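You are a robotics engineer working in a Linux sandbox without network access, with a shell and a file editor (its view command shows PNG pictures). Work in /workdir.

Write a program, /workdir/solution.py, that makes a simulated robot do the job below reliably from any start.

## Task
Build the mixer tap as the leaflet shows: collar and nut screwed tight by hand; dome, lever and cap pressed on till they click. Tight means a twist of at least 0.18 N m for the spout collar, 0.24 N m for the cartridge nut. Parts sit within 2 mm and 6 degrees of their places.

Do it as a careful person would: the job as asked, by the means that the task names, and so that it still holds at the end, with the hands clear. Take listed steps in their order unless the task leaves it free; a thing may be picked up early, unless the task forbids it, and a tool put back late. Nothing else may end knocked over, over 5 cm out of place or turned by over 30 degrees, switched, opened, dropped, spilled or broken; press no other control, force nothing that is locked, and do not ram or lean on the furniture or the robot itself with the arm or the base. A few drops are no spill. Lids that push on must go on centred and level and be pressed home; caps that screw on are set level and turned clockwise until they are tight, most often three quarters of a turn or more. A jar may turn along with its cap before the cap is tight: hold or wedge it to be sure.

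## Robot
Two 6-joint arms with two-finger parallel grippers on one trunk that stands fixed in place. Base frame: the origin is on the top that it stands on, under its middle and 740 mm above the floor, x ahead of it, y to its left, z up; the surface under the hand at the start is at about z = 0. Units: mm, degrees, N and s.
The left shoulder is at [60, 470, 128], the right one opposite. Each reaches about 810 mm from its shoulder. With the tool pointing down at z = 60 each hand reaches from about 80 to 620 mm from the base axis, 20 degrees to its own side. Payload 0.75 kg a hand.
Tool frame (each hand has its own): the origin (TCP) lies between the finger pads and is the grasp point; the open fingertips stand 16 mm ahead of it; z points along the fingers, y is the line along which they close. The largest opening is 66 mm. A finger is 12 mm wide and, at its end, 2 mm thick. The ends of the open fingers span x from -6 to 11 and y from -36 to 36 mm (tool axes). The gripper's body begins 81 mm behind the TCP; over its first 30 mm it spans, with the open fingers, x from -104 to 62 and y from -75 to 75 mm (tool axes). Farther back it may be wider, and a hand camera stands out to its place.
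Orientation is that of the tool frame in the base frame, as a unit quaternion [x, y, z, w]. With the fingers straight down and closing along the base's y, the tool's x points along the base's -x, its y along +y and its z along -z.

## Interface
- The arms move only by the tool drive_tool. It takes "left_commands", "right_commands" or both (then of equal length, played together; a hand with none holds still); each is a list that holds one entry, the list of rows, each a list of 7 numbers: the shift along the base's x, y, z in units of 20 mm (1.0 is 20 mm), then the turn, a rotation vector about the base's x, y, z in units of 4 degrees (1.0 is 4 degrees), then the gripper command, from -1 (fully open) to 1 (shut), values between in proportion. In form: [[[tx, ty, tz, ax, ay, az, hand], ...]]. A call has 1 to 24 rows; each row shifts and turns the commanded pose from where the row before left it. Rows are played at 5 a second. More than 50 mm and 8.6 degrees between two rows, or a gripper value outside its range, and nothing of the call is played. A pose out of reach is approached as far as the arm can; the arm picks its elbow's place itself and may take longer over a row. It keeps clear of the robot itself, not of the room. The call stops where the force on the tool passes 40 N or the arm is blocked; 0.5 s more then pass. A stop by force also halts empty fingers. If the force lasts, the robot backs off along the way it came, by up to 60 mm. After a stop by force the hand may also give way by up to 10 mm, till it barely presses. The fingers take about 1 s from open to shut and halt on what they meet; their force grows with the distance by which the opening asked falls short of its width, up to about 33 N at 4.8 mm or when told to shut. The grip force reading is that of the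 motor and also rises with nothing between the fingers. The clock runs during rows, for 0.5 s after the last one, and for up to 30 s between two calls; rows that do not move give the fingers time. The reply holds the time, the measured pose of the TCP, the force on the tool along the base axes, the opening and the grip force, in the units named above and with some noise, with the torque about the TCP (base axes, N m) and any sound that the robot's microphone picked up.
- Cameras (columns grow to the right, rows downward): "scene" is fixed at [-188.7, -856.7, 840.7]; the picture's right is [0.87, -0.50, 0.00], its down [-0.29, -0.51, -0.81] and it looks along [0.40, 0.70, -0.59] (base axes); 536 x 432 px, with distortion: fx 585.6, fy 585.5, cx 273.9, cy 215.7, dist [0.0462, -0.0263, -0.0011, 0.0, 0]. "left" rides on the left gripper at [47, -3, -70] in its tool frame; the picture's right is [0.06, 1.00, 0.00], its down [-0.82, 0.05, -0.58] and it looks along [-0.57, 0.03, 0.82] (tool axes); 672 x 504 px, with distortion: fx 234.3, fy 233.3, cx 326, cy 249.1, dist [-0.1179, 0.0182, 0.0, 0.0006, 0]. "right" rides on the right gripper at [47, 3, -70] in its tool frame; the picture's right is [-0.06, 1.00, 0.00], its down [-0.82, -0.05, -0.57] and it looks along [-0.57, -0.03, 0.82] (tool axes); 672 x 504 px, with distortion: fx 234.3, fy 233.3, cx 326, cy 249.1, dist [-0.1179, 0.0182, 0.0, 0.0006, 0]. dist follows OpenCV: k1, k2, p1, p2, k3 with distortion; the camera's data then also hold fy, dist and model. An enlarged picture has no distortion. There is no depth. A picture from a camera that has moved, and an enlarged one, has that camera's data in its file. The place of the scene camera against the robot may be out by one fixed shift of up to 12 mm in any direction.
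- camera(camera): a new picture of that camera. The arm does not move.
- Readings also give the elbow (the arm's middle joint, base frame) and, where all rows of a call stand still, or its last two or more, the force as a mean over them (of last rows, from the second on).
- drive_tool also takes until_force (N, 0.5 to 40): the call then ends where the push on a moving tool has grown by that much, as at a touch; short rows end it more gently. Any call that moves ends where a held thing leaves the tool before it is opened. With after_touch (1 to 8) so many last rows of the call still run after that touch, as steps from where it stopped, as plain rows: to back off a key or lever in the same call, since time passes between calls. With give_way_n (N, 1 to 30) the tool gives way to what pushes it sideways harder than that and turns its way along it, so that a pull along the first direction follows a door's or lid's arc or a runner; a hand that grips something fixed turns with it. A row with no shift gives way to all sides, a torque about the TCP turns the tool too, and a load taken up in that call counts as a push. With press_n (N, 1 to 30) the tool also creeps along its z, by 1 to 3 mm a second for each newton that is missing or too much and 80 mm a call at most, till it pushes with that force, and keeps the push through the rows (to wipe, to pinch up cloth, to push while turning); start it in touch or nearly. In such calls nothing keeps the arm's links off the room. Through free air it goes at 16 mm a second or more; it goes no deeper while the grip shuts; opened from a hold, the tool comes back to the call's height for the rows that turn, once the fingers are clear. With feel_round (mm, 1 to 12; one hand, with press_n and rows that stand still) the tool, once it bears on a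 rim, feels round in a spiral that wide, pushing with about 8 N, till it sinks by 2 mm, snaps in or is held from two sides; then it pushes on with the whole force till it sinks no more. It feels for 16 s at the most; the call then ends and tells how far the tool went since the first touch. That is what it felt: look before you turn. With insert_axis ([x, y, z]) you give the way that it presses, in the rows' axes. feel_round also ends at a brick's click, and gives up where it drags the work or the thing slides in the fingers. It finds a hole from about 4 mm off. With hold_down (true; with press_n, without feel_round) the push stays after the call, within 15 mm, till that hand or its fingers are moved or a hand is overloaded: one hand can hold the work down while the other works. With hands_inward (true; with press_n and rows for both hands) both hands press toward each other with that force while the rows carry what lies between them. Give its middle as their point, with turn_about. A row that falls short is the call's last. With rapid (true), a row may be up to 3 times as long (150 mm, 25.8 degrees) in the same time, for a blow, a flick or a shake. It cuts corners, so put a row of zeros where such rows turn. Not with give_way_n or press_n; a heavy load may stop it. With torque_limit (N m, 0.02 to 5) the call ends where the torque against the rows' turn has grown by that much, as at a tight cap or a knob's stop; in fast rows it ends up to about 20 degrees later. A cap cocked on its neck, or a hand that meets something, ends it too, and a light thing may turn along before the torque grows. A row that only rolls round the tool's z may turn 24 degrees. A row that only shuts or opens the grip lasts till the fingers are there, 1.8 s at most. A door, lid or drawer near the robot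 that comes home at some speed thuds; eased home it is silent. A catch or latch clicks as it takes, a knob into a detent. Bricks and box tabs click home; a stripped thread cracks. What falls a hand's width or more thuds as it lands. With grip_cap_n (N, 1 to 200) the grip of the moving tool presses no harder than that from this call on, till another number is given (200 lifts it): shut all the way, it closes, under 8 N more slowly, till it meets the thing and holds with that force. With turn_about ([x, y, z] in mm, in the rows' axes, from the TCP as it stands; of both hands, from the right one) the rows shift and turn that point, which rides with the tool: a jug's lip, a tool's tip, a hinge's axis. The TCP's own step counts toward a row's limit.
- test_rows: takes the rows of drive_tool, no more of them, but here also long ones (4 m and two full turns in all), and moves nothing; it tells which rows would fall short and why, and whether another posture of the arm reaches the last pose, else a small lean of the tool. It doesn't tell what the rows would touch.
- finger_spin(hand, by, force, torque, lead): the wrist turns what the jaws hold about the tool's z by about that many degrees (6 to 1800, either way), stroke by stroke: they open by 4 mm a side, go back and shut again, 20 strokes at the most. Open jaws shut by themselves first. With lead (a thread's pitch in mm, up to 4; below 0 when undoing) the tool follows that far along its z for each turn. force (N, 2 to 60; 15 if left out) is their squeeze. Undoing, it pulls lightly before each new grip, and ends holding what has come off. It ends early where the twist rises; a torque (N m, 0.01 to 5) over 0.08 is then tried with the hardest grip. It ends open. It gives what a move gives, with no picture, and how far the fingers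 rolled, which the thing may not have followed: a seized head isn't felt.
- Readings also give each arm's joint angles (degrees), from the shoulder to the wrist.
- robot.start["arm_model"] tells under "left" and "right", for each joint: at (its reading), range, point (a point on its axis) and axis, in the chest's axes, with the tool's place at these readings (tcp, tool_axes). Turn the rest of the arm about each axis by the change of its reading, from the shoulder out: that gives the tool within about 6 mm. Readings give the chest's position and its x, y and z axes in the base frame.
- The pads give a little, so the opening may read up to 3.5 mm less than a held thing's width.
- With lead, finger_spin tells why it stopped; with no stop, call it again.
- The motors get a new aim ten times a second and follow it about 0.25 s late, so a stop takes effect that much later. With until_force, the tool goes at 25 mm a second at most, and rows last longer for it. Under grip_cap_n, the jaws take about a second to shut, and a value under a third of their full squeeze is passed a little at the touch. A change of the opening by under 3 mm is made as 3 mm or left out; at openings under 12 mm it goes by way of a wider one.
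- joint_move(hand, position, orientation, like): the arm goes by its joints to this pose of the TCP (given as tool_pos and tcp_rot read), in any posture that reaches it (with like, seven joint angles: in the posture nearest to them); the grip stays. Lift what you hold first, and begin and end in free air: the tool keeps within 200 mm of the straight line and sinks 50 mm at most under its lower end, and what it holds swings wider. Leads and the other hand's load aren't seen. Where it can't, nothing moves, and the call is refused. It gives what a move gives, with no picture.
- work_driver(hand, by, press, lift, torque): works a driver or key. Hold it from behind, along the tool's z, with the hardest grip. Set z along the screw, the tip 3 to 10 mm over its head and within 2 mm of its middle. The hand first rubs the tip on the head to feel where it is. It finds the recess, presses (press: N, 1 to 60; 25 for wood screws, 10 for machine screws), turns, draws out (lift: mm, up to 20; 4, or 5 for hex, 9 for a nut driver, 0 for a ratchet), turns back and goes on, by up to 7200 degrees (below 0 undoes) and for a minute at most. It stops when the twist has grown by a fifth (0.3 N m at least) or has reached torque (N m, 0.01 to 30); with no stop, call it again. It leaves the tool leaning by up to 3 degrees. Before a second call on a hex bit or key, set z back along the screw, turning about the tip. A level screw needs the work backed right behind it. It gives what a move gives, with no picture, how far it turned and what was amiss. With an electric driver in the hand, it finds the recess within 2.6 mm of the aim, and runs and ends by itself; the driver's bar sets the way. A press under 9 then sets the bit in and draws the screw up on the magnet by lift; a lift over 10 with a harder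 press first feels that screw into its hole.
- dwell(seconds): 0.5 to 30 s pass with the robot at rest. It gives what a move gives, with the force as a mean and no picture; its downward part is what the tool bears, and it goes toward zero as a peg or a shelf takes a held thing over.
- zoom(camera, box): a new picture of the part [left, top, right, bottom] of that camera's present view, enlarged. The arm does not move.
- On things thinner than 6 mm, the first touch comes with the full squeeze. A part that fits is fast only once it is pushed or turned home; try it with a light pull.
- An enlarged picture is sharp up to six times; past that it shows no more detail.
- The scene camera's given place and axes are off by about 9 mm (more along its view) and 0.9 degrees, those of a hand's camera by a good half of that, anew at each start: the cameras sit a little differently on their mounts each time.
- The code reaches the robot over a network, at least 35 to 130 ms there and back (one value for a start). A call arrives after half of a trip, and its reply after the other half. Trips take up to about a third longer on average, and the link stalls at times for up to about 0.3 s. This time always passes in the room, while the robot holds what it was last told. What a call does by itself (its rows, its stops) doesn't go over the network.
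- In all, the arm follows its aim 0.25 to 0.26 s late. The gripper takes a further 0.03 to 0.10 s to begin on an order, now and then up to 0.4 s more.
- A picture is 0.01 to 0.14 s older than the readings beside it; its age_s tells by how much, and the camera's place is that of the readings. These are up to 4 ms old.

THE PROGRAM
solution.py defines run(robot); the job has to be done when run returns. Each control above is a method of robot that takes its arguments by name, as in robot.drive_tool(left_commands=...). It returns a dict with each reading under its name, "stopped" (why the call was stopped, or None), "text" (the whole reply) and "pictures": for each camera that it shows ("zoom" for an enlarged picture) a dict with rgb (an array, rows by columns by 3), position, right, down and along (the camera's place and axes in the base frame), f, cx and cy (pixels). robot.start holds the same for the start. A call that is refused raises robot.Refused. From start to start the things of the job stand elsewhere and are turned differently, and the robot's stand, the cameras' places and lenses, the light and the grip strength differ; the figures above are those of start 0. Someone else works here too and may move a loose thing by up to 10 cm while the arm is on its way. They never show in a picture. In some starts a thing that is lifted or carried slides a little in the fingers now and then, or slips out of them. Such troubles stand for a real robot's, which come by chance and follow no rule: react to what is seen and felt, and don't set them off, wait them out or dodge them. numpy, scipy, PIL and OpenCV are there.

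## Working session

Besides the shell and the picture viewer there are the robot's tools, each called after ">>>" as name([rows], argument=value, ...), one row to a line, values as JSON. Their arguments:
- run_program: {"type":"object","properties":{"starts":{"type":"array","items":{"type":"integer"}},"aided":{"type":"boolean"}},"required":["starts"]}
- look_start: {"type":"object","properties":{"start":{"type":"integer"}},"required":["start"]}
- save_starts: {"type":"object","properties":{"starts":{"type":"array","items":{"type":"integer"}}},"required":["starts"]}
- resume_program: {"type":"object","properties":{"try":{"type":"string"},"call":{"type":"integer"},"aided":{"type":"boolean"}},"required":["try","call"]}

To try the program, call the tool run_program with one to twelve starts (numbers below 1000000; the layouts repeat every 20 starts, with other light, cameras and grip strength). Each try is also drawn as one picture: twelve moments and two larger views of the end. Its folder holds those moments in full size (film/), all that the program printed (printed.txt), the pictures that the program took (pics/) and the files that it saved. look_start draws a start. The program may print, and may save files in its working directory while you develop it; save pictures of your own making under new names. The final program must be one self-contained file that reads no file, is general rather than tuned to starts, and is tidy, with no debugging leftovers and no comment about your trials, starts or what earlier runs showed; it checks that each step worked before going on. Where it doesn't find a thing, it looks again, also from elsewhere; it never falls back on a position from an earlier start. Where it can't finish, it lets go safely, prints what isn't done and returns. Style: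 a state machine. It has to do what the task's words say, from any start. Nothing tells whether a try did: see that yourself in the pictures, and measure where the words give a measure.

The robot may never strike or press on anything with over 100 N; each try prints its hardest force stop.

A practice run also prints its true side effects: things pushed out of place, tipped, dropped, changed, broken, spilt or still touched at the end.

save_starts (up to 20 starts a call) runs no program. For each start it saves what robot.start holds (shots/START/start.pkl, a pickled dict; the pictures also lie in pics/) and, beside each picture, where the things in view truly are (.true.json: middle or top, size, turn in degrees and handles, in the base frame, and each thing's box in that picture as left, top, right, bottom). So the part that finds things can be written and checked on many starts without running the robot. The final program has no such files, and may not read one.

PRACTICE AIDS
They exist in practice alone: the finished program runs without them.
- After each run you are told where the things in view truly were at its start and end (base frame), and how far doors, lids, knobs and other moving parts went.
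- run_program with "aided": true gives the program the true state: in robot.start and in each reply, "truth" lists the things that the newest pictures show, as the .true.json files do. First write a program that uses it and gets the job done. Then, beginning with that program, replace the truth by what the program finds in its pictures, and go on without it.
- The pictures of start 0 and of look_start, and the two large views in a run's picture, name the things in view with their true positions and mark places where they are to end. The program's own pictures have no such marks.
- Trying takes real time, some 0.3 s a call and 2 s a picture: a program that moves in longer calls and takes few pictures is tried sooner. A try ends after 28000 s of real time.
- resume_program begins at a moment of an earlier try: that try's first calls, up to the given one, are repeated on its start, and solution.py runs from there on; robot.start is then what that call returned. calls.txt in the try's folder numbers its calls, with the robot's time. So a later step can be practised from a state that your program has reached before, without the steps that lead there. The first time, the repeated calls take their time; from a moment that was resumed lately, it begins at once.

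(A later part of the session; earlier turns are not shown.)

```bash
cd /workdir && cat src/m_job.py
```

```text
# ---------------------------------------------------------------- the state machine

MOST_STEPS = 80     # for one part


class Job:
    """Each state does one step, checks it, and gives the next state; a setback leads to recover."""

    def __init__(self, robot):
        self.rig = Rig(robot)
        self.part, self.arm = self.rig.parts[0], self.rig.arms[0]
        self.steps = 0
        self.setbacks = 0
        self.searches = 0
        self.entries = 0
        self.snaps = 0
        self.ruled_out = []
        self.straight = False

    def run(self, state):
        while state is not None:
            say_state(self, state)
            try:
                state = state()
            except Setback as setback:
                print(f"{self.part.name}, {state.__name__}: {setback}")
                say('SETBACK', self.part.name, state.__name__, setback)
                self.setbacks += 1
                state = self.recover
            self.steps += 1
            if self.steps > MOST_STEPS and state is not None:
                state = self.give_up if self.steps < MOST_STEPS + 4 else None
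        missing = [part.name for part in self.rig.parts if not part.done] + ["the spout's direction"] * (not self.straight)
        print("Not done: " + ", ".join(missing) if missing else "The tap is built.")

    def nearest_arm(self, place):
        return min(self.rig.arms, key=lambda arm: size(arm.shoulder - place))

    def check_hold(self):
        """Makes sure that the part is still in the hand, and sees where; gives its pose."""
        arm, part = self.arm, self.part
        if not holds(arm, part):
            raise Setback("it has slipped out of the fingers")
        fit = find_near(arm, part, arm.tool @ arm.held, self.rig.tap_solids())
        if fit.score < GOOD_FIT - 0.1:
            raise Setback("it can't be made out between the fingers")
        arm.hold(part, fit.T)
        say_part(self, fit.T)
        return fit.T

    # finding

    def survey(self):
        survey(self.rig)
        return self.scan

    def scan(self):
        """Looks over the whole table, each time from other viewpoints."""
        views = overview(self.rig, (0, 20, -20)[self.searches % 3])
        find_parts(self.rig, views, self.part if self.searches > 1 else None, self.ruled_out)
        self.searches += 1
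        self.ruled_out = []
        return self.choose

    def choose(self):
        part = next((part for part in self.rig.parts if not part.done), None)
        if part is None:
            return self.review
        if part is not self.part:
            self.part, self.steps, self.setbacks, self.searches, self.entries = part, 0, 0, 1, 0
        if part.T is None:
            raise Setback("it was not found")
        return self.examine

    def examine(self):
        """Looks closely at the part where it is believed to lie."""
        rig, part = self.rig, self.part
        target = carry(part.T, part.shape.core)
        arm = self.arm = self.nearest_arm(target)
        park(arm.other)
        arm.jaws = OPEN
        arm.travel(viewpoint(arm, target, 170, yaw=(0, 30, -30)[self.setbacks % 3]), rest=4)
        views = close_views(arm, part, part.T, 14)
        fit = fit_anew(part, views, part.T, rig.tap_solids())
        say('   examined', round(fit.score, 2), fit.count, gap(fit.T, part.T))
        collar = next(other for other in rig.parts if other.shape is COLLAR)
        if part.shape is RING and collar.T is not None:
            step = pose((RING.high - COLLAR.high) * Z)
            alike = refit(collar, views, fit.T @ step, rig.tap_solids())
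            say('   as collar', round(alike.score, 2))
            if alike.score > max(fit.score, GOOD_FIT):
                rig.note(part, collar.T @ inverse(step))
                rig.note(collar, alike.T)
                raise Setback("this one is the collar")
        if fit.score < GOOD_FIT:
            self.ruled_out = part.solids()[:1]
            rig.note(part, None)
            raise Setback("it is not where it was seen")
        rig.note(part, keyed(fit.T, views[0]) if part.shape is CARTRIDGE else fit.T)
        say_part(self, part.T)
        return self.grasp

    # fetching

    def grasp(self):
        """Takes the part, if possible so that it can go straight on the tap."""
        rig, part = self.rig, self.part
        for part.grip, part.width, part.opening in part.holds:
            plan = plan_grasp(rig, part, part.T) or plan_shift(rig, part)
            if plan is not None:
                break
        else:
            raise Setback("no hand can take it as it lies")
        arm, tool = plan
        self.arm, above = arm, approach_height(part, part.T, tool)
        say('   plan', arm.hand, 'yaw', round(hand_yaw(tool)), 'lean', round(between(tool[:3, 2], -Z)), 'pad', carry(inverse(part.T) @ tool, PAD))
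        park(arm.other)
        arm.jaws = part.opening
        arm.travel(arm.posture(raised(tool, above)), rest=3)
        fit = find_near(arm, part, part.T, rig.tap_solids())
        if fit.score < GOOD_FIT - 0.05 or between(fit.T[:3, 2], part.T[:3, 2]) > 10:
            raise Setback("it no longer lies as it did")
        tool = shifted(tool, carry(fit.T, part.grip * Z) - carry(part.T, part.grip * Z))
        rig.note(part, fit.T)
        arm.come_down(tool, PAD, 1.2, drop=above - 5, tries=2)
        say('   at part', gap(tool, arm.tool), arm.reads('contact_force'))
        arm.set_jaws(0)
        if not holds(arm, part):
            raise Setback("the fingers did not close on it")
        arm.hold(part, part.T)
        rig.solids[part.name] = []
        if is_over_tap(part.T):
            self.lift_off()
        else:
            if tilt(part.T) < 7 and (part.has_bar or part.T[2, 3] > BOARD_TOP + 6):
                holder = drum(part.shape.radius, 0, part.T[2, 3] + part.shape.high)
                rig.solids[part.name + "'s holder"] = [holder.placed(pose(part.T[:3, 3] * [1, 1, 0]))]
            arm.glide(raised(arm.tool, part.lift), 5, rest=3)
        self.check_hold()
        return self.bring

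    def bring(self):
        """Brings the part over the tap."""
        arm, part = self.arm, self.part
        cost, turn = setting_turn(arm, part, arm.held)
        say('   setting', round(cost, 1), round(turn))
        if cost == np.inf:
            return self.lay_down
        arm.travel(arm.posture(part.at(part.clear + 14, turn) @ inverse(arm.held)), step=22, rest=3)
        follow_tap(self.rig, arm.picture())
        T = self.check_hold()
        return self.insert if tilt(T) < 6 else self.bring

    def lay_down(self):
        """Lays the part on a free place of the board, turned so that it can be taken better."""
        rig, arm, part = self.rig, self.arm, self.part
        places = list(islice(reached_places(arm, part, arm.held, resting_places(rig, arm, part, part.T)), 12))
        if not places:
            raise Setback("there is no place to lay it down")
        as_new = next(one for one in leaflet_parts() if one.name == part.name)
        place = next((place for place in places if plan_grasp(rig, as_new, place) is not None), places[0])
        say('   place', place[:3, 3], place[:3, 2], place[:3, 0])
        arm.travel(arm.posture(raised(place, 22) @ inverse(arm.held)), step=22, rest=2)
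        self.check_hold()
        arm.glide(raised(place, 5) @ inverse(arm.held), 3)
        arm.sink(arm.held[:3, 3], place[:3, 3] - 0.5 * Z)
        rig.note(part, arm.tool @ arm.held)
        arm.let_go(part.opening)
        withdraw(arm)
        return self.examine

    # mounting

    def insert(self):
        """Lowers the part onto the tap. It is aimed a little short, since the hand gives outward when it bears."""
        rig, arm, part = self.rig, self.arm, self.part
        turn, point = setting_turn(arm, part, arm.held)[1], arm.held[:3, 3]
        aim = -(0.6, 1.1, 0.1)[self.entries % 3] * along(bearing(arm, np.zeros(3)))
        self.entries, self.snaps = self.entries + 1, rig.snaps
        if not arm.come_down(shifted(part.at(part.entry + 2.5, turn), aim) @ inverse(arm.held), point, 0.7):
            raise Setback("the hand does not settle over the tap")
        say('   hover', (arm.tool @ arm.held)[:3, 3], arm.reads('contact_force'))
        depth, entered = max(part.entry - 6, part.rest - 1.5), max(part.entry - 3.5, part.rest + 1.5)
        arm.sink(point, aim + depth * Z, 3, entered - depth)
        T = self.check_hold()
        if T[2, 3] > entered or tilt(T) > 8:
            raise Setback("it has caught at the rim")
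        depth = part.seat if part.shape is CARTRIDGE and abs(wrap(turn - part.turn)) < 1 else part.rest
        arm.sink(carry(arm.held, part.grip * Z), (depth + part.grip - 1.5) * Z, 5, 4)
        T = arm.tool @ arm.held
        say('   down', T[:3, 3], round(tilt(T), 1), arm.reads('contact_force'))
        if T[2, 3] > part.rest + 2.5 or not holds(arm, part):
            raise Setback("it does not go down")
        part.mounted, part.wound = True, 0.0
        rig.note(part, part.at(part.rest, heading(T[:3, 0])))
        part.grip, part.width, part.opening = part.holds[0]
        arm.let_go(part.opening)
        return self.fasten if part.twist or part.tip_gap else self.inspect

    def fasten(self):
        return self.screw if self.part.twist else self.press if self.part.tip_gap else self.key

    def winder(self):
        """The nearer hand, opened round the part."""
        arm = self.nearest_arm(np.zeros(3))
        if arm is not self.arm:
            withdraw(self.arm)
        self.arm = arm
        winder = Winder(arm, self.part)
        winder.reach()
        return winder

    def screw(self):
        self.winder().screw()
        self.part.fastened = True
        self.arm.set_jaws(self.part.opening)
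        return self.inspect

    def key(self):
        self.winder().key()
        self.arm.set_jaws(self.part.opening)
        return self.inspect

    def press(self):
        if self.rig.snaps == self.snaps:
            withdraw(self.arm)
            if self.arm is not self.nearest_arm(np.zeros(3)):
                park(self.arm)
                self.arm = self.arm.other
            press_home(self.arm, self.part)
        self.part.fastened = self.rig.snaps > self.snaps
        return self.inspect

    def inspect(self):
        """Backs away and sees how the part sits: in its place, still to be fastened, askew, or not on the tap."""
        rig, arm, part = self.rig, self.arm, self.part
        withdraw(arm)
        if arm.jaws < OPEN:
            arm.set_jaws(OPEN)
        follow_tap(rig, arm.picture())
        fit = find_on_tap(arm, part, [part.seat] if part.fastened else [part.seat, min(part.rest, part.seat + 4)])
        if fit.score < GOOD_FIT + 0.05:
            arm.travel(viewpoint(arm, part.rest * Z, 190, 40, (0, 30, -30)[self.setbacks % 3]), rest=4)
            follow_tap(rig, arm.picture())
            fit = find_on_tap(arm, part, np.arange(part.seat, part.clear + 5, 4))
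        say_part(self, fit.T)
        height, play = fit.T[2, 3], 3.5 if part.shape in (RING, SPOUT) else 1.8
        part.mounted = fit.score > GOOD_FIT and height < part.rest + 3.5 and tilt(fit.T) < 7
        part.done = part.mounted and height < part.seat + play and (part.fastened or not (part.twist or part.tip_gap))
        if part.done:
            rig.note(part, part.at(part.seat))
            return self.choose
        if part.mounted and (part.twist or part.tip_gap or part.shape is CARTRIDGE):
            rig.note(part, part.at(height, heading(fit.T[:3, 0])))
            return self.fasten
        part.mounted = part.fastened = False
        rig.note(part, fit.T if fit.score > GOOD_FIT else None)
        raise Setback("it does not sit on the tap as it should")

    def review(self):
        """Sees whether the spout still points to the front, and swings it there if not."""
        rig = self.rig
        spout = next(part for part in rig.parts if part.shape is SPOUT)
        arm = self.arm = self.nearest_arm(np.zeros(3))
        park(arm.other)
        arm.travel(viewpoint(arm, carry(spout.T, BAR_GRIP / 2), 230, 30, (0, 30, -30)[self.setbacks % 3]), rest=4)
        view = arm.picture()
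        follow_tap(rig, view)
        screens = [solid for solid in rig.tap_solids() if solid not in rig.solids[spout.name]]
        fits = (Fit(SPOUT, [view], spout.at(spout.seat, turn), (0.7, 0.7, 0.7, 1, 1, 2), screens)
                for turn in (0, 5, -5, 10, -10, 15, -15, 20, -20))
        fit = max(fits, key=lambda one: one.score)
        say('   review', round(fit.score, 2), fit.count, gap(fit.T, spout.at(spout.seat, 0)), truth(rig, 'tap spout'), truth(rig, 'tap body'))
        if fit.score < GOOD_FIT - 0.1:
            raise Setback("the spout can't be made out")
        rig.note(spout, spout.at(spout.seat, heading(fit.T[:3, 0])))
        self.straight = abs(heading(fit.T[:3, 0])) < 3
        if self.straight:
            return self.finish
        straighten(arm, spout)
        return self.review

    # ending, and going on after a setback

    def lift_off(self):
        """Raises the part in the hand clear of the tap, if it is over it."""
        T = self.arm.tool @ self.arm.held
        rise = self.part.clear + 14 - T[2, 3]
        if is_over_tap(T) and rise > 6:
            self.arm.glide(shifted(self.arm.tool, rise * Z - T[:3, 3] * [1, 1, 0]), 4)

    def recover(self):
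        """Gets the hand free, and goes back to the step that has to be done again."""
        rig, arm, part = self.rig, self.arm, self.part
        if "board" not in rig.solids:
            return self.survey
        if arm.held is not None and holds(arm, part):
            self.lift_off()
            self.check_hold()
            return self.bring
        if arm.held is not None:
            T = arm.tool @ arm.held
            part.mounted = is_over_tap(T)
            rig.note(part, T if clearance(carry(T, part.shape.skin), rig.obstacles([part.name])) < 25 else None)
        arm.let_go(max(arm.jaws, part.opening))
        withdraw(arm)
        if part.done:
            return self.choose
        if part.mounted:
            return self.inspect
        return self.scan if part.T is None else self.examine

    def give_up(self):
        """Puts down what is in the hand, on a free place or else where it is, and takes the hands away."""
        arm = self.arm
        if arm.held is not None and holds(arm, self.part):
            try:
                self.lift_off()
                self.lay_down()
            except Setback:
                arm.sink(PAD, carry(arm.tool, PAD) * [1, 1, 0])
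        arm.let_go(OPEN)
        withdraw(arm)
        return self.finish() if "board" in self.rig.solids else None

    def finish(self):
        for arm in sorted(self.rig.arms, key=is_parked):
            park(arm)
        return None


def run(robot):
    job = Job(robot)
    job.run(job.survey)
```

```bash
cd /workdir && cat src/l_screw.py
```

```text
# ---------------------------------------------------------------- turning and pressing parts on the tap

STROKE_LEAN = 22.0
THREAD = 3 * 360.0
FIRM_TWIST = 0.47       # N m as read, of which about 0.08 is the wrist's own friction
FINGERTIP = np.array([8.0, 0.0, 17.0])
BAR_GRIP = np.array([-122.0, 0.0, 54.0])     # on the spout, beyond the lever's end


def holds(arm, part):
    """Whether the shut jaws stand as wide as this part."""
    return arm.jaws == 0 and abs(arm.reads("opening") - part.width + 1.2) < 3.5


def withdraw(arm):
    """Draws the hand back along its fingers, or upward, till it is clear of everything."""
    start, solids, points = arm.tool, arm.rig.obstacles(), np.vstack([hand_points(arm.jaws), hand_points(0)])
    for way in (unit(Z - start[:3, 2]), -start[:3, 2], Z):
        poses = [shifted(start, back * way) for back in range(10, 121, 10)]
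        rooms = [clearance(carry(T, points), solids) for T in poses]
        count = next((k + 1 for k, room in enumerate(rooms) if room > 16), len(rooms))
        if all(arm.posture(T) is not None for T in poses[:count]):
            arm.glide(poses[count - 1], 10, rest=3)
            return
    arm.nudge(-40 * start[:3, 2], rows=5, rest=3)


class Winder:
    """Turns a part that sits on the tap about the tap's axis, stroke by stroke.

    It learns as it goes by how much the open hand misses the part (bias), and how to bend
    a stroke so that it does not drag the tap along (drift).
    """

    def __init__(self, arm, part):
        self.arm, self.part, self.height = arm, part, part.T[2, 3]
        self.ahead = bearing(arm, np.zeros(3))
        self.half = next((half for half in range(58, 10, -4)
                          if all(arm.posture(raised(self.hold(side * half), 5)) is not None for side in (-1, 1))), 10)
        self.start, self.angle = arm.tool, 0.0
        self.bias, self.drift = np.zeros(3), np.zeros(3)

    def hold(self, swing):
        """The tool's pose on the part, swung aside from the line from the shoulder."""
        return grasp_pose(self.part.at(self.height), self.part.grip, self.ahead + swing, STROKE_LEAN)

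    @property
    def swing(self):
        return wrap(hand_yaw(self.arm.tool) - self.ahead)

    def reach(self):
        """Brings the open hand down round the part."""
        arm, tool = self.arm, self.hold(0)
        if size(carry(arm.tool, PAD) - carry(tool, PAD)) < 8:
            arm.set_jaws(self.part.opening)
            arm.glide(self.hold(self.swing), 10, rest=0)
            return
        park(arm.other)
        arm.jaws = self.part.opening
        arm.travel(arm.posture(raised(tool, approach_height(self.part, self.part.T, tool) + 5)), rest=3)
        follow_tap(arm.rig, arm.picture())
        arm.glide(tool, 6, rest=0)

    def regrip(self, swing):
        """Opens, swings round and closes squarely, since a grip off the middle drags the tap along.

        Tells how far the tap has turned since it was last seen.
        """
        arm, start = self.arm, self.swing
        arm.jaws = self.part.opening
        swings = start + (swing - start) * eased(abs(swing - start) / 9.2)
        arm.follow(arm.postures(shifted(self.hold(angle), self.bias) for angle in swings), rest=1, wait=1)
        self.bias = np.clip(self.bias + 0.7 * (carry(self.hold(swing), PAD) - carry(arm.tool, PAD)), -3, 3)
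        change = follow_tap(arm.rig, arm.picture())
        if abs(self.angle) > 1.5 * self.half:
            self.drift = np.clip(self.drift + 0.8 * change[:3, 3], -4, 4)
        for _ in range(3):
            miss = carry(self.hold(swing), PAD) - carry(arm.tool, PAD)
            say('   regrip', round(swing), miss, 'bias', self.bias, 'home', arm.rig.solids['board'][0].T[:2, 3])
            if size(miss[:2]) < 1.5 and abs(miss[2]) < 2.0:
                break
            arm.nudge(miss)
        arm.set_jaws(0)
        say('   closed', carry(arm.tool, PAD), arm.reads('contact_force'), arm.reads('opening'))
        if not holds(arm, self.part):
            raise Setback("it is not between the fingers")
        self.start, self.angle = arm.tool, 0.0
        return -heading(change[:3, 0])

    def turn_to(self, angle, push=0.0, rest=0):
        """Turns the hand to an angle from where it took its grip; gives the torque against a clockwise turn."""
        arm, part, before = self.arm, self.part, hand_yaw(self.arm.tool)
        angles = self.angle + (angle - self.angle) * eased(abs(angle - self.angle) / 9.2)
        postures = arm.postures(shifted(turned(self.start, one * Z, np.zeros(3)), -self.drift * one / (2 * self.half))
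                                for one in angles)
        try:
            arm.follow(postures, rest, [push] * len(postures))
        finally:
            done, self.angle = wrap(hand_yaw(arm.tool) - before), angle
            part.T, part.wound = pose(R=rot(done * Z)) @ part.T, part.wound - done
            say('   turned', round(done, 1), 'wound', round(part.wound), carry(arm.tool, PAD), 'F', arm.reads('contact_force'), 'M', arm.reads('wrist_torque'))
        return float(arm.reads("wrist_torque")[2])

    def tighten(self, stroke):
        """Turns on by small steps, bearing down so that the tap stays put; tells whether the part is tight.

        It is tight where the twist rises steeply at the thread's end, or stays well over what is asked.
        """
        twists = [0.0] * 10
        self.turn_to(0, 7.0)
        while self.angle > -stroke:
            twists.append(self.turn_to(self.angle - (6 if twists[-1] < 0.22 else 2.3), 15.0, 1))
            tight = twists[-1] > FIRM_TWIST and twists[-2] > 0.3 or np.sort(twists[-10:])[1] > self.part.twist + 0.1
            if tight:
                break
        self.arm.follow([self.arm.q], rest=1)
        return tight

    def screw(self):
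        """Runs the part down its thread in long strokes, and tightens it by feel."""
        part, half = self.part, min(self.half, 34)
        while part.wound < THREAD - 45:
            stroke = min(2 * self.half, THREAD - 30 - part.wound)
            self.regrip(stroke / 2)
            twist = self.turn_to(-stroke, 4.0 * (part.wound < 60))
            self.height = part.T[2, 3] = part.rest + (part.seat - part.rest) * part.wound / THREAD
            if twist > 0.3:
                break
        self.regrip(half)
        for _ in range(8):
            if self.tighten(2 * half) or self.regrip(half) < -5:
                return
        raise Setback("it does not get tight")

    def key(self):
        """Turns the cartridge to its angle, and there to and fro till its pins drop into their holes."""
        arm, part = self.arm, self.part
        stroke = amiss = None
        while stroke is None or stroke != amiss:
            amiss = wrap(part.turn - heading(part.T[:3, 0]))
            stroke = np.clip(amiss, -2 * self.half + 24, 2 * self.half - 24)
            self.regrip(-stroke / 2)
            self.turn_to(stroke)
        for angle in (0, 0, 3, -3, 6, -6, 9, -9, 12, -12):
            twist = self.turn_to(stroke + angle, 6.0, 1)
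            if carry(self.start, PAD)[2] - carry(arm.tool, PAD)[2] > 0.65 * (part.rest - part.seat) or abs(twist) > 0.35:
                arm.follow([arm.q], rest=1)
                return
        raise Setback("its pins do not find their holes")


def press_home(arm, part):
    """Presses on a part's top with the fingertips, harder and harder, till it clicks."""
    rig, R = arm.rig, hand_axes(bearing(arm, np.zeros(3)), 25)
    touching = pose((part.rest + part.shape.high) * Z - R @ FINGERTIP, R)
    arm.jaws = part.tip_gap
    arm.travel(arm.posture(raised(touching, 20)), rest=0)
    arm.come_down(raised(touching, 1.5), FINGERTIP, 1.0)
    q, snaps, forces = arm.posture(raised(touching, -1), arm.q), rig.snaps, [0, 10, 16, 22, 27, 32, 37, 42]
    try:
        for force, harder in zip(forces, forces[1:]):
            arm.follow([q] * 3, 1, np.linspace(force, harder, 4)[1:], FINGERTIP)
            say('   thumb', harder, carry(arm.tool, FINGERTIP), 'F', arm.reads('contact_force'), arm.reads('opening'))
            if rig.snaps > snaps:
                break
        arm.follow([q] * 3, 0, np.linspace(harder, 0, 4)[1:], FINGERTIP)
    except Stopped:
        pass
    arm.glide(raised(touching, 25), 6, rest=0)


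def straighten(arm, spout):
    """Takes the spout by its bar and swings it to the front."""
    tools = [pose(carry(T, BAR_GRIP) - R @ PAD, R) for T in (spout.T, spout.at(spout.seat, 0))
             for R in [hand_axes(heading(T[:3, 0]), 15)]]
    park(arm.other)
    arm.jaws = 45
    arm.travel(arm.posture(raised(tools[0], 35)), rest=0)
    arm.come_down(tools[0], PAD, 2.0, drop=25, tries=1)
    arm.set_jaws(0)
    for _ in range(6):
        miss = (carry(tools[1], PAD) - carry(arm.tool, PAD)) * Y
        say('   straighten', miss, arm.reads('contact_force'), arm.reads('opening'))
        if size(miss) < 1.5:
            break
        arm.nudge(np.clip(miss, -6, 6), rows=3)
    arm.set_jaws(45)
    arm.glide(raised(arm.tool, 35), 8, rest=0)
```

```bash
cd /workdir && cat src/e_arm.py
```

```text
# ---------------------------------------------------------------- one arm

ROW_UNITS = np.array([20.0, 20.0, 20.0, 4.0, 4.0, 4.0])
STIFFNESS = np.array([1.07, 4.5, 5.4, 1.0, 1.8, 0.2])       # N m a degree
DROOP = np.array([0.0, 0.217, 0.25, 1.0, 1.54, 0.0])        # degrees for each N m of the arm's own weight
FRICTION = np.array([0.18, 0.62, 0.30, 0.08, 0.20, 0.17])   # degrees that a moving joint trails by
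SAG = np.array([0.0, -0.1, 0.17, 0.0, 0.0, 0.0])            # degrees beyond what the arm's weight explains
PAD = np.array([3.3, 0.0, 12.0])                            # the middle of the grip, in the tool's frame
DETOURS = [(14, (0, 0)), (6, (0, 0)), (6, (5, 0)), (6, (-5, 0)), (6, (0, 5)), (6, (0, -5)), (1.5, (0, 0))]
WORK_PLACE = np.array([370.0, -30.0, 0.0])                  # in the base frame: where to look first


class Rig:
    """The robot with its newest readings, and the things round it."""

    def __init__(self, robot):
        self.robot, self.start, self.reading = robot, robot.start, robot.start
        self.parts = leaflet_parts()
        self.slab = Slab()
        self.snaps = 0
        self.solids = {"table": [box([-900, -900, -100], [900, 900, 0])]}
        self.arms = [Arm(self, "left"), Arm(self, "right")]

    def call(self, name, **arguments):
        try:
            reply = getattr(self.robot, name)(**arguments)
        except self.robot.Refused as refusal:
            raise Setback(f"{name} was refused: {refusal}")
        if "left_tool_pos" in reply:
            self.reading = reply
        self.snaps += "snap" in reply["text"]
        return reply

    def note(self, part, T):
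        """Records where a part is, or with None that this isn't known."""
        part.T = T
        self.solids[part.name] = [] if T is None else part.solids()

    def tap_solids(self):
        names = ["slab", "column"] + [part.name for part in self.parts if part.mounted]
        return [solid for name in names for solid in self.solids[name]]

    def tap_moved(self, change):
        """Keeps the frame on the tap: change takes the old coordinates to the new ones."""
        fixed = {"slab", "column"} | {part.name for part in self.parts if part.mounted}
        for arm in self.arms:
            arm.base = change @ arm.base
        for name in set(self.solids) - fixed:
            self.solids[name] = [solid.placed(change) for solid in self.solids[name]]
        for part in self.parts:
            if part.T is not None and not part.mounted:
                part.T = change @ part.T

    def obstacles(self, skip=()):
        return [solid for name, solids in self.solids.items() if name not in skip for solid in solids]


def eased(count):
    """Shares of a way, one a row, that start and end gently."""
    return (1 - np.cos(np.linspace(0, np.pi, max(2, int(np.ceil(1.4 * count)) + 1) + 1)[1:])) / 2


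class Arm:
    """Moves a hand to true poses: it knows the errors of its readings, and how its joints give."""

    def __init__(self, rig, hand):
        self.rig, self.hand, self.chain = rig, hand, Chain(rig.start, hand)
        self.given_mount = inverse(self.chain.tool(self.q)) @ camera_pose(rig.start["pictures"][hand])
        self.mount, self.offsets, self.base = self.given_mount, np.zeros(6), pose(-WORK_PLACE)
        self.sightings, self.white = [], 0.0
        self.aim, self.sure_of_aim = None, False
        self.way = np.zeros(6)
        self.jaws = OPEN
        self.cargo = np.zeros((0, 3))
        self.held = None

    # what the arm knows of itself

    def reads(self, name):
        return np.array(self.rig.reading[f"{self.hand}_{name}"], float)

    @property
    def other(self):
        return next(arm for arm in self.rig.arms if arm is not self)

    @property
    def q(self):
        q = self.reads("joint angles")[JOINTS]
        T, slopes = self.chain.slopes(q)
        return q + solve(slopes[:3], self.reads("tool_pos") - T[:3, 3], 3.0)

    @property
    def tool(self):
        return self.tool_at(self.q)

    @property
    def shoulder(self):
        return carry(self.base, self.chain.points[1])

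    def tool_at(self, q):
        return self.base @ self.chain.tool(q + self.offsets)

    def slopes(self, q, point=np.zeros(3)):
        slopes = self.chain.slopes(q + self.offsets, point)[1]
        return np.vstack([self.base[:3, :3] @ slopes[:3], self.base[:3, :3] @ slopes[3:]])

    def posture(self, T, near=None):
        """The joint angles for a true pose; None unless the arm reaches it with ease."""
        T = inverse(self.base) @ T
        if not 220 < self.chain.stretch(T) < REACH - 2:
            return None
        if near is None:
            near = np.array([-heading(T[:3, 3] - 200 * T[:3, 2] - self.chain.points[1]), 15, 80, 0, 60, 0])
        q = self.chain.joints(T, near + self.offsets)
        if q is None:
            return None
        q = wrap(q + [0, 0, 0, 180, -2 * q[4], 180] if q[4] < 0 else q) - self.offsets
        inside = (q > self.chain.limits[:, 0] + 6).all() and (q < self.chain.limits[:, 1] - 6).all()
        at_ease = q[4] > 18 and abs(q[3]) < 115 and self.chain.stretch(self.chain.tool(q)) < REACH + 5
        return q if inside and at_ease else None

    def calibrate(self):
        """Fits the joints' offsets, the arm's stand and the camera's mount to the slab's sightings."""
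        def parts(x):
            return x[:6], moved(pose(-WORK_PLACE), x[6:12]), moved(self.given_mount, x[12:])

        def misses(x):
            offsets, base, mount = parts(x)
            errors = [base @ self.chain.tool(q + offsets) @ mount @ inverse(seen) for q, seen in self.sightings]
            return np.ravel([np.r_[carry(E, SLAB_TOP * Z) - SLAB_TOP * Z, 4 * rotvec(E[:3, :3])] for E in errors]) / 0.2

        spread = np.array([2, 2, 2, 3, 3, 3, 200, 200, 5, 0.5, 0.5, 30, 8, 8, 8, 0.5, 0.5, 0.5])
        x = descend(misses, 1 / spread, (np.inf, np.inf, 10, 4, 4))
        self.offsets, self.base, self.mount = parts(x)
        return np.median(np.abs(misses(x))) * 0.2

    def solids(self):
        """The room that this arm takes up."""
        T, points, _ = self.chain.frames(self.q + self.offsets)
        points = carry(self.base, points)
        hand = HAND_BODY + [box([-28, -60, -81], [32, 60, -30]), box([-15, -48, -30], [22, 48, 18])]
        return ([solid.placed(self.base @ T) for solid in hand]
                + [rod(45, points[a], points[b]) for a, b in ((0, 1), (1, 2), (2, 4))])

    def outline(self, q, opening=None):
        """Points on the hand, on what it carries and on the forearm."""
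        T, points, _ = self.chain.frames(q + self.offsets)
        forearm = points[2] + np.outer(np.linspace(0, 1, 6), points[4] - points[2])
        hand = np.vstack([hand_points(self.jaws if opening is None else opening), self.cargo])
        return carry(self.base, np.vstack([carry(T, hand)] + [forearm + 30 * d for d in (X, -X, Y, -Y, -Z)]))

    # moving

    def take_command(self):
        """Sets the commanded pose to a known one, in free air."""
        place, turn = self.reads("tool_pos") + 12 * Z, self.reads("tcp_rot")
        self.rig.call("joint_move", hand=self.hand, position=place.tolist(), orientation=turn.tolist(),
                      like=self.reads("joint angles").tolist())
        self.aim, self.sure_of_aim = pose(place, quaternion_matrix(turn)), True

    def give(self, q, point, force):
        """How far each joint yields when a point of the tool exerts a force."""
        return np.degrees(self.slopes(q, point)[:3]).T @ force / 1000 / STIFFNESS

    def command(self, q):
        """The joint angles to ask for, so that the joints come to rest at q."""
        return q - self.chain.weight(q) * DROOP + SAG + FRICTION * self.way

    def play(self, steps):
        """Plays changes of the commanded pose, one a row. After a stop that pose is only roughly known."""
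        grip = 1 - 2 * self.jaws / OPEN
        rows = [[*(step / ROW_UNITS).tolist(), grip] for step in steps]
        for step in steps:
            self.aim = moved(self.aim, step)
        for first in range(0, len(rows), 24):
            reply = self.rig.call("drive_tool", **{self.hand + "_commands": [rows[first:first + 24]]})
            if reply["stopped"]:
                self.way = np.zeros(6)
                self.aim, self.sure_of_aim = self.chain.tool(self.command(self.q)), False
                raise Stopped(f"the {self.hand} arm stopped: {reply['stopped']}")

    def send(self, commands, rest=0, wait=0):
        """Plays commanded joint angles, one a row, with still rows before and after."""
        steps, aim = [np.zeros(6)] * wait, self.aim
        for command in commands:
            step = gap(self.chain.tool(command), aim)
            pieces = int(max(size(step[:3]) / 48, size(step[3:]) / 8.4)) + 1
            steps, aim = steps + [step / pieces] * pieces, moved(aim, step)
        self.play(steps + [np.zeros(6)] * rest)

    def nudge(self, shift, rows=2, rest=1):
        """Shifts the commanded pose without turning it, which the arm follows most closely."""
        step = np.r_[self.base[:3, :3].T @ shift, 0, 0, 0] / rows
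        self.play([step] * rows + [np.zeros(6)] * rest)

    def follow(self, postures, rest=2, pushes=None, point=PAD, wait=0):
        """Goes through these joint angles, one a row, making up for sag and friction.

        pushes holds, for each row, the force with which a point of the tool is to press down.
        """
        before, commands = self.q, []
        for q, push in zip(postures, np.zeros(len(postures)) if pushes is None else pushes):
            give = self.give(q, point, -push * Z)
            self.way = np.where(np.abs(give) > 0.02, np.sign(give), self.way)
            self.way, before = np.where(np.abs(q - before) > 0.004, np.sign(q - before), self.way), q
            commands.append(self.command(q) + give)
        self.send(commands, rest, wait)

    def postures(self, poses):
        """The joint angles for each of a run of poses that begins where the tool is."""
        found = [self.q]
        for T in poses:
            found.append(self.posture(T, found[-1]))
            if found[-1] is None:
                raise Setback(f"the {self.hand} arm can't reach along its way")
        return found[1:]

    def glide(self, goal, step=8.0, rest=2):
        """Goes straight to a pose, by about step mm a row."""
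        start = self.tool
        way = gap(goal, start)
        shares = eased(max(size(way[:3]), 4 * size(way[3:])) / step)
        self.follow(self.postures(moved(start, share * way) for share in shares), rest)

    def _lifted(self, q, height):
        """A posture this much higher, drawn in toward the shoulder as far as needed."""
        T = raised(self.tool_at(q), height)
        inward = unit((self.shoulder - T[:3, 3]) * [1, 1, 0])
        postures = (self.posture(shifted(T, back * inward), q) for back in range(0, int(height) + 1, 15))
        return next((found for found in postures if found is not None), None)

    def _leg(self, a, b, step):
        """The joint angles between two postures: along a straight way if the arm can keep to one."""
        way = gap(self.tool_at(b), self.tool_at(a))
        shares = eased(max(size(way[:3]), 5 * size(way[3:]), 4 * np.abs(b - a).max()) / step)
        plain = [a + share * (b - a) for share in shares]
        straight = [self.posture(moved(self.tool_at(a), share * way), q) for share, q in zip(shares, plain)]
        return straight if all(p is not None and np.abs(p - q).max() < 25 for p, q in zip(straight, plain)) else plain

    def route(self, goal, margin=14.0, swings=(0, 0)):
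        """The legs of a way to a posture that keeps clear of everything; None if there is none.

        The way rises from its start and sinks to its end, swung aside there by swings about the shoulder.
        """
        solids, ends = self.rig.obstacles() + self.other.solids(), (self.q, goal)
        tight = np.array([[solid.distance(points).min() - 2.5 for solid in solids] for points in map(self.outline, ends)])
        places = np.array([self.tool_at(q)[:3, 3] for q in ends])

        def is_clear(a, b):
            for q in self._leg(a, b, 16):
                away = np.linalg.norm((self.tool_at(q)[:3, 3] - places)[:, :2], axis=1, keepdims=True)
                points, needs = self.outline(q), np.minimum((tight + away / 6).min(0), margin)
                if any(solid.distance(points).min() < need for solid, need in zip(solids, needs)):
                    return False
            return True

        for level in (-np.inf, places[:, 2].max(), 130, 180, 230, 280, 330):
            corners = [self._lifted(q + swing * np.eye(6)[0], level - z) if level > z + 5 else q
                       for q, z, swing in zip(ends, places[:, 2], swings)]
            if all(corner is not None for corner in corners):
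                corners = [ends[0], *corners, goal]
                legs = [(a, b) for a, b in zip(corners, corners[1:]) if a is not b]
                if all(is_clear(a, b) for a, b in legs):
                    return legs
        return None

    def travel(self, goal, step=34.0, rest=2):
        if not self.sure_of_aim:
            self.take_command()
        legs = None if goal is None else next(filter(None, (self.route(goal, *how) for how in DETOURS)), None)
        if legs is None:
            raise Setback(f"the {self.hand} arm finds no free way")
        self.follow([q for a, b in legs for q in self._leg(a, b, step)], rest)

    def come_down(self, goal, point, within, drop=12.0, tries=5):
        """Brings a point of the tool down onto its place in shrinking steps, so that no joint turns back.

        It may miss by within along the arm, and by twice that to the side, where the arm gives easily.
        """
        place = carry(goal, point)
        q = self.posture(goal, self.q)
        if q is None:
            raise Setback(f"the {self.hand} arm can't reach its place")
        slopes = self.slopes(q, point)
        side = unit(slopes[:3, 0])
        side *= np.sign(np.linalg.solve(slopes, np.r_[-Z, 0, 0, 0])[0] + 1e-9)
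        self.glide(shifted(goal, (drop + 5) * Z - 4 * side), 6, rest=0)
        self.glide(shifted(goal, (drop - 2) * Z - 2.5 * side), 6, rest=1)
        for attempt in range(tries):
            miss = place - carry(self.tool, point)
            if attempt:
                self.nudge(miss + (drop + 12) * Z - 8 * side, rest=0)
                self.nudge(-14 * Z + 5.5 * side, rows=3)
                miss = place - carry(self.tool, point)
            for _ in range(7):
                if miss[2] > -0.8:
                    break
                share = 0.6 if miss[2] < -4 else 0.9
                self.nudge(miss - (1 - share) * (miss[2] * Z + max(0, miss @ side) * side))
                miss = place - carry(self.tool, point)
                say('        miss', miss, 'side', round(miss @ side, 2))
            if size((miss - miss @ side * side / 2)[:2]) < within and abs(miss[2]) < 2:
                return True
        return False

    def wiggle(self, point):
        """Twists to and fro about a point of the tool that bears on something; tells whether it slid down."""
        height = carry(self.tool, point)[2]
        for angle in (3, 5):
            poses = [turned(self.aim, share * angle * Z, carry(self.aim, point)) for share in (0, 0.6, 1, 0, -1, -0.6, 0, 0)]
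            self.play([gap(after, before) for before, after in zip(poses, poses[1:])])
            say('        wiggle', carry(self.tool, point), self.reads('contact_force'))
            if carry(self.tool, point)[2] < height - 1:
                return True
        return False

    def sink(self, point, goal, force=3.0, within=np.inf):
        """Lowers a point of the tool to a place, keeping it right above it, or till it bears with about that force.

        Where it sticks more than within above the place, it is eased on with a twist.
        """
        load, lead = self.reads("contact_force")[2], 0.0
        while lead < 30:
            miss = goal - carry(self.tool, point)
            if miss[2] > -0.8:
                break
            step, aside = np.clip(-miss[2] / 2, 3.0, 8.0), miss * [1, 1, 0]
            self.nudge(0.7 * aside * (size(aside) > 1) - step * Z)
            left, push = carry(self.tool, point)[2] - goal[2], self.reads("contact_force")[2] - load
            gain = -miss[2] - left
            lead = max(0, lead + step - gain)
            say('        sink', carry(self.tool, point), round(lead, 1), self.reads('contact_force'))
            if lead > 4 and push > (force if gain < 0.7 else 2 * force + 1) and (left < within or not self.wiggle(point)):
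                break

    def hold(self, part, T):
        """Records where a part is in the hand."""
        self.held = inverse(self.tool) @ T
        self.cargo = carry(self.held, part.shape.skin)

    def let_go(self, opening):
        self.held, self.cargo = None, np.zeros((0, 3))
        self.set_jaws(opening)

    def set_jaws(self, opening, rest=2):
        self.jaws = opening
        self.send([], rest)

    # seeing

    def _view(self, picture):
        q = self.chain.joints(camera_pose(picture) @ inverse(self.given_mount), self.q)
        view = View(picture, self.tool_at(q) @ self.mount)
        view.q, view.arm, view.screens = q, self, self.other.solids()
        view.free = clear_of_fingers(view, self.tool_at(q), float(self.reads("opening")), 1.0)
        return view

    def picture(self):
        return self._view(self.rig.call("camera", camera=self.hand)["pictures"][self.hand])

    def close_up(self, points):
        """An enlarged picture of these points."""
        lens = View(self.rig.start["pictures"][self.hand], self.tool @ self.mount)
        pixels, full = lens.pixels(points), np.array(lens.grey.shape[::-1])
        extent = full * np.clip(((pixels.max(0) - pixels.min(0)) / full).max(), 1 / 6, 1)
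        corner = np.clip((pixels.max(0) + pixels.min(0) - extent) / 2, 0, full - extent)
        frame = np.r_[corner, corner + extent].astype(int).tolist()
        return self._view(self.rig.call("zoom", camera=self.hand, box=frame)["pictures"]["zoom"])

    def facing(self, target, distance, yaw, lean, roll=0.0, aside=12.0):
        """The tool's pose that has a target in clear view, just past the fingertips."""
        R = hand_axes(yaw, lean) @ rot(roll * Z)
        return pose(target - R @ (self.mount[:3, 3] + distance * rot(-aside * Y) @ Z), R)
```

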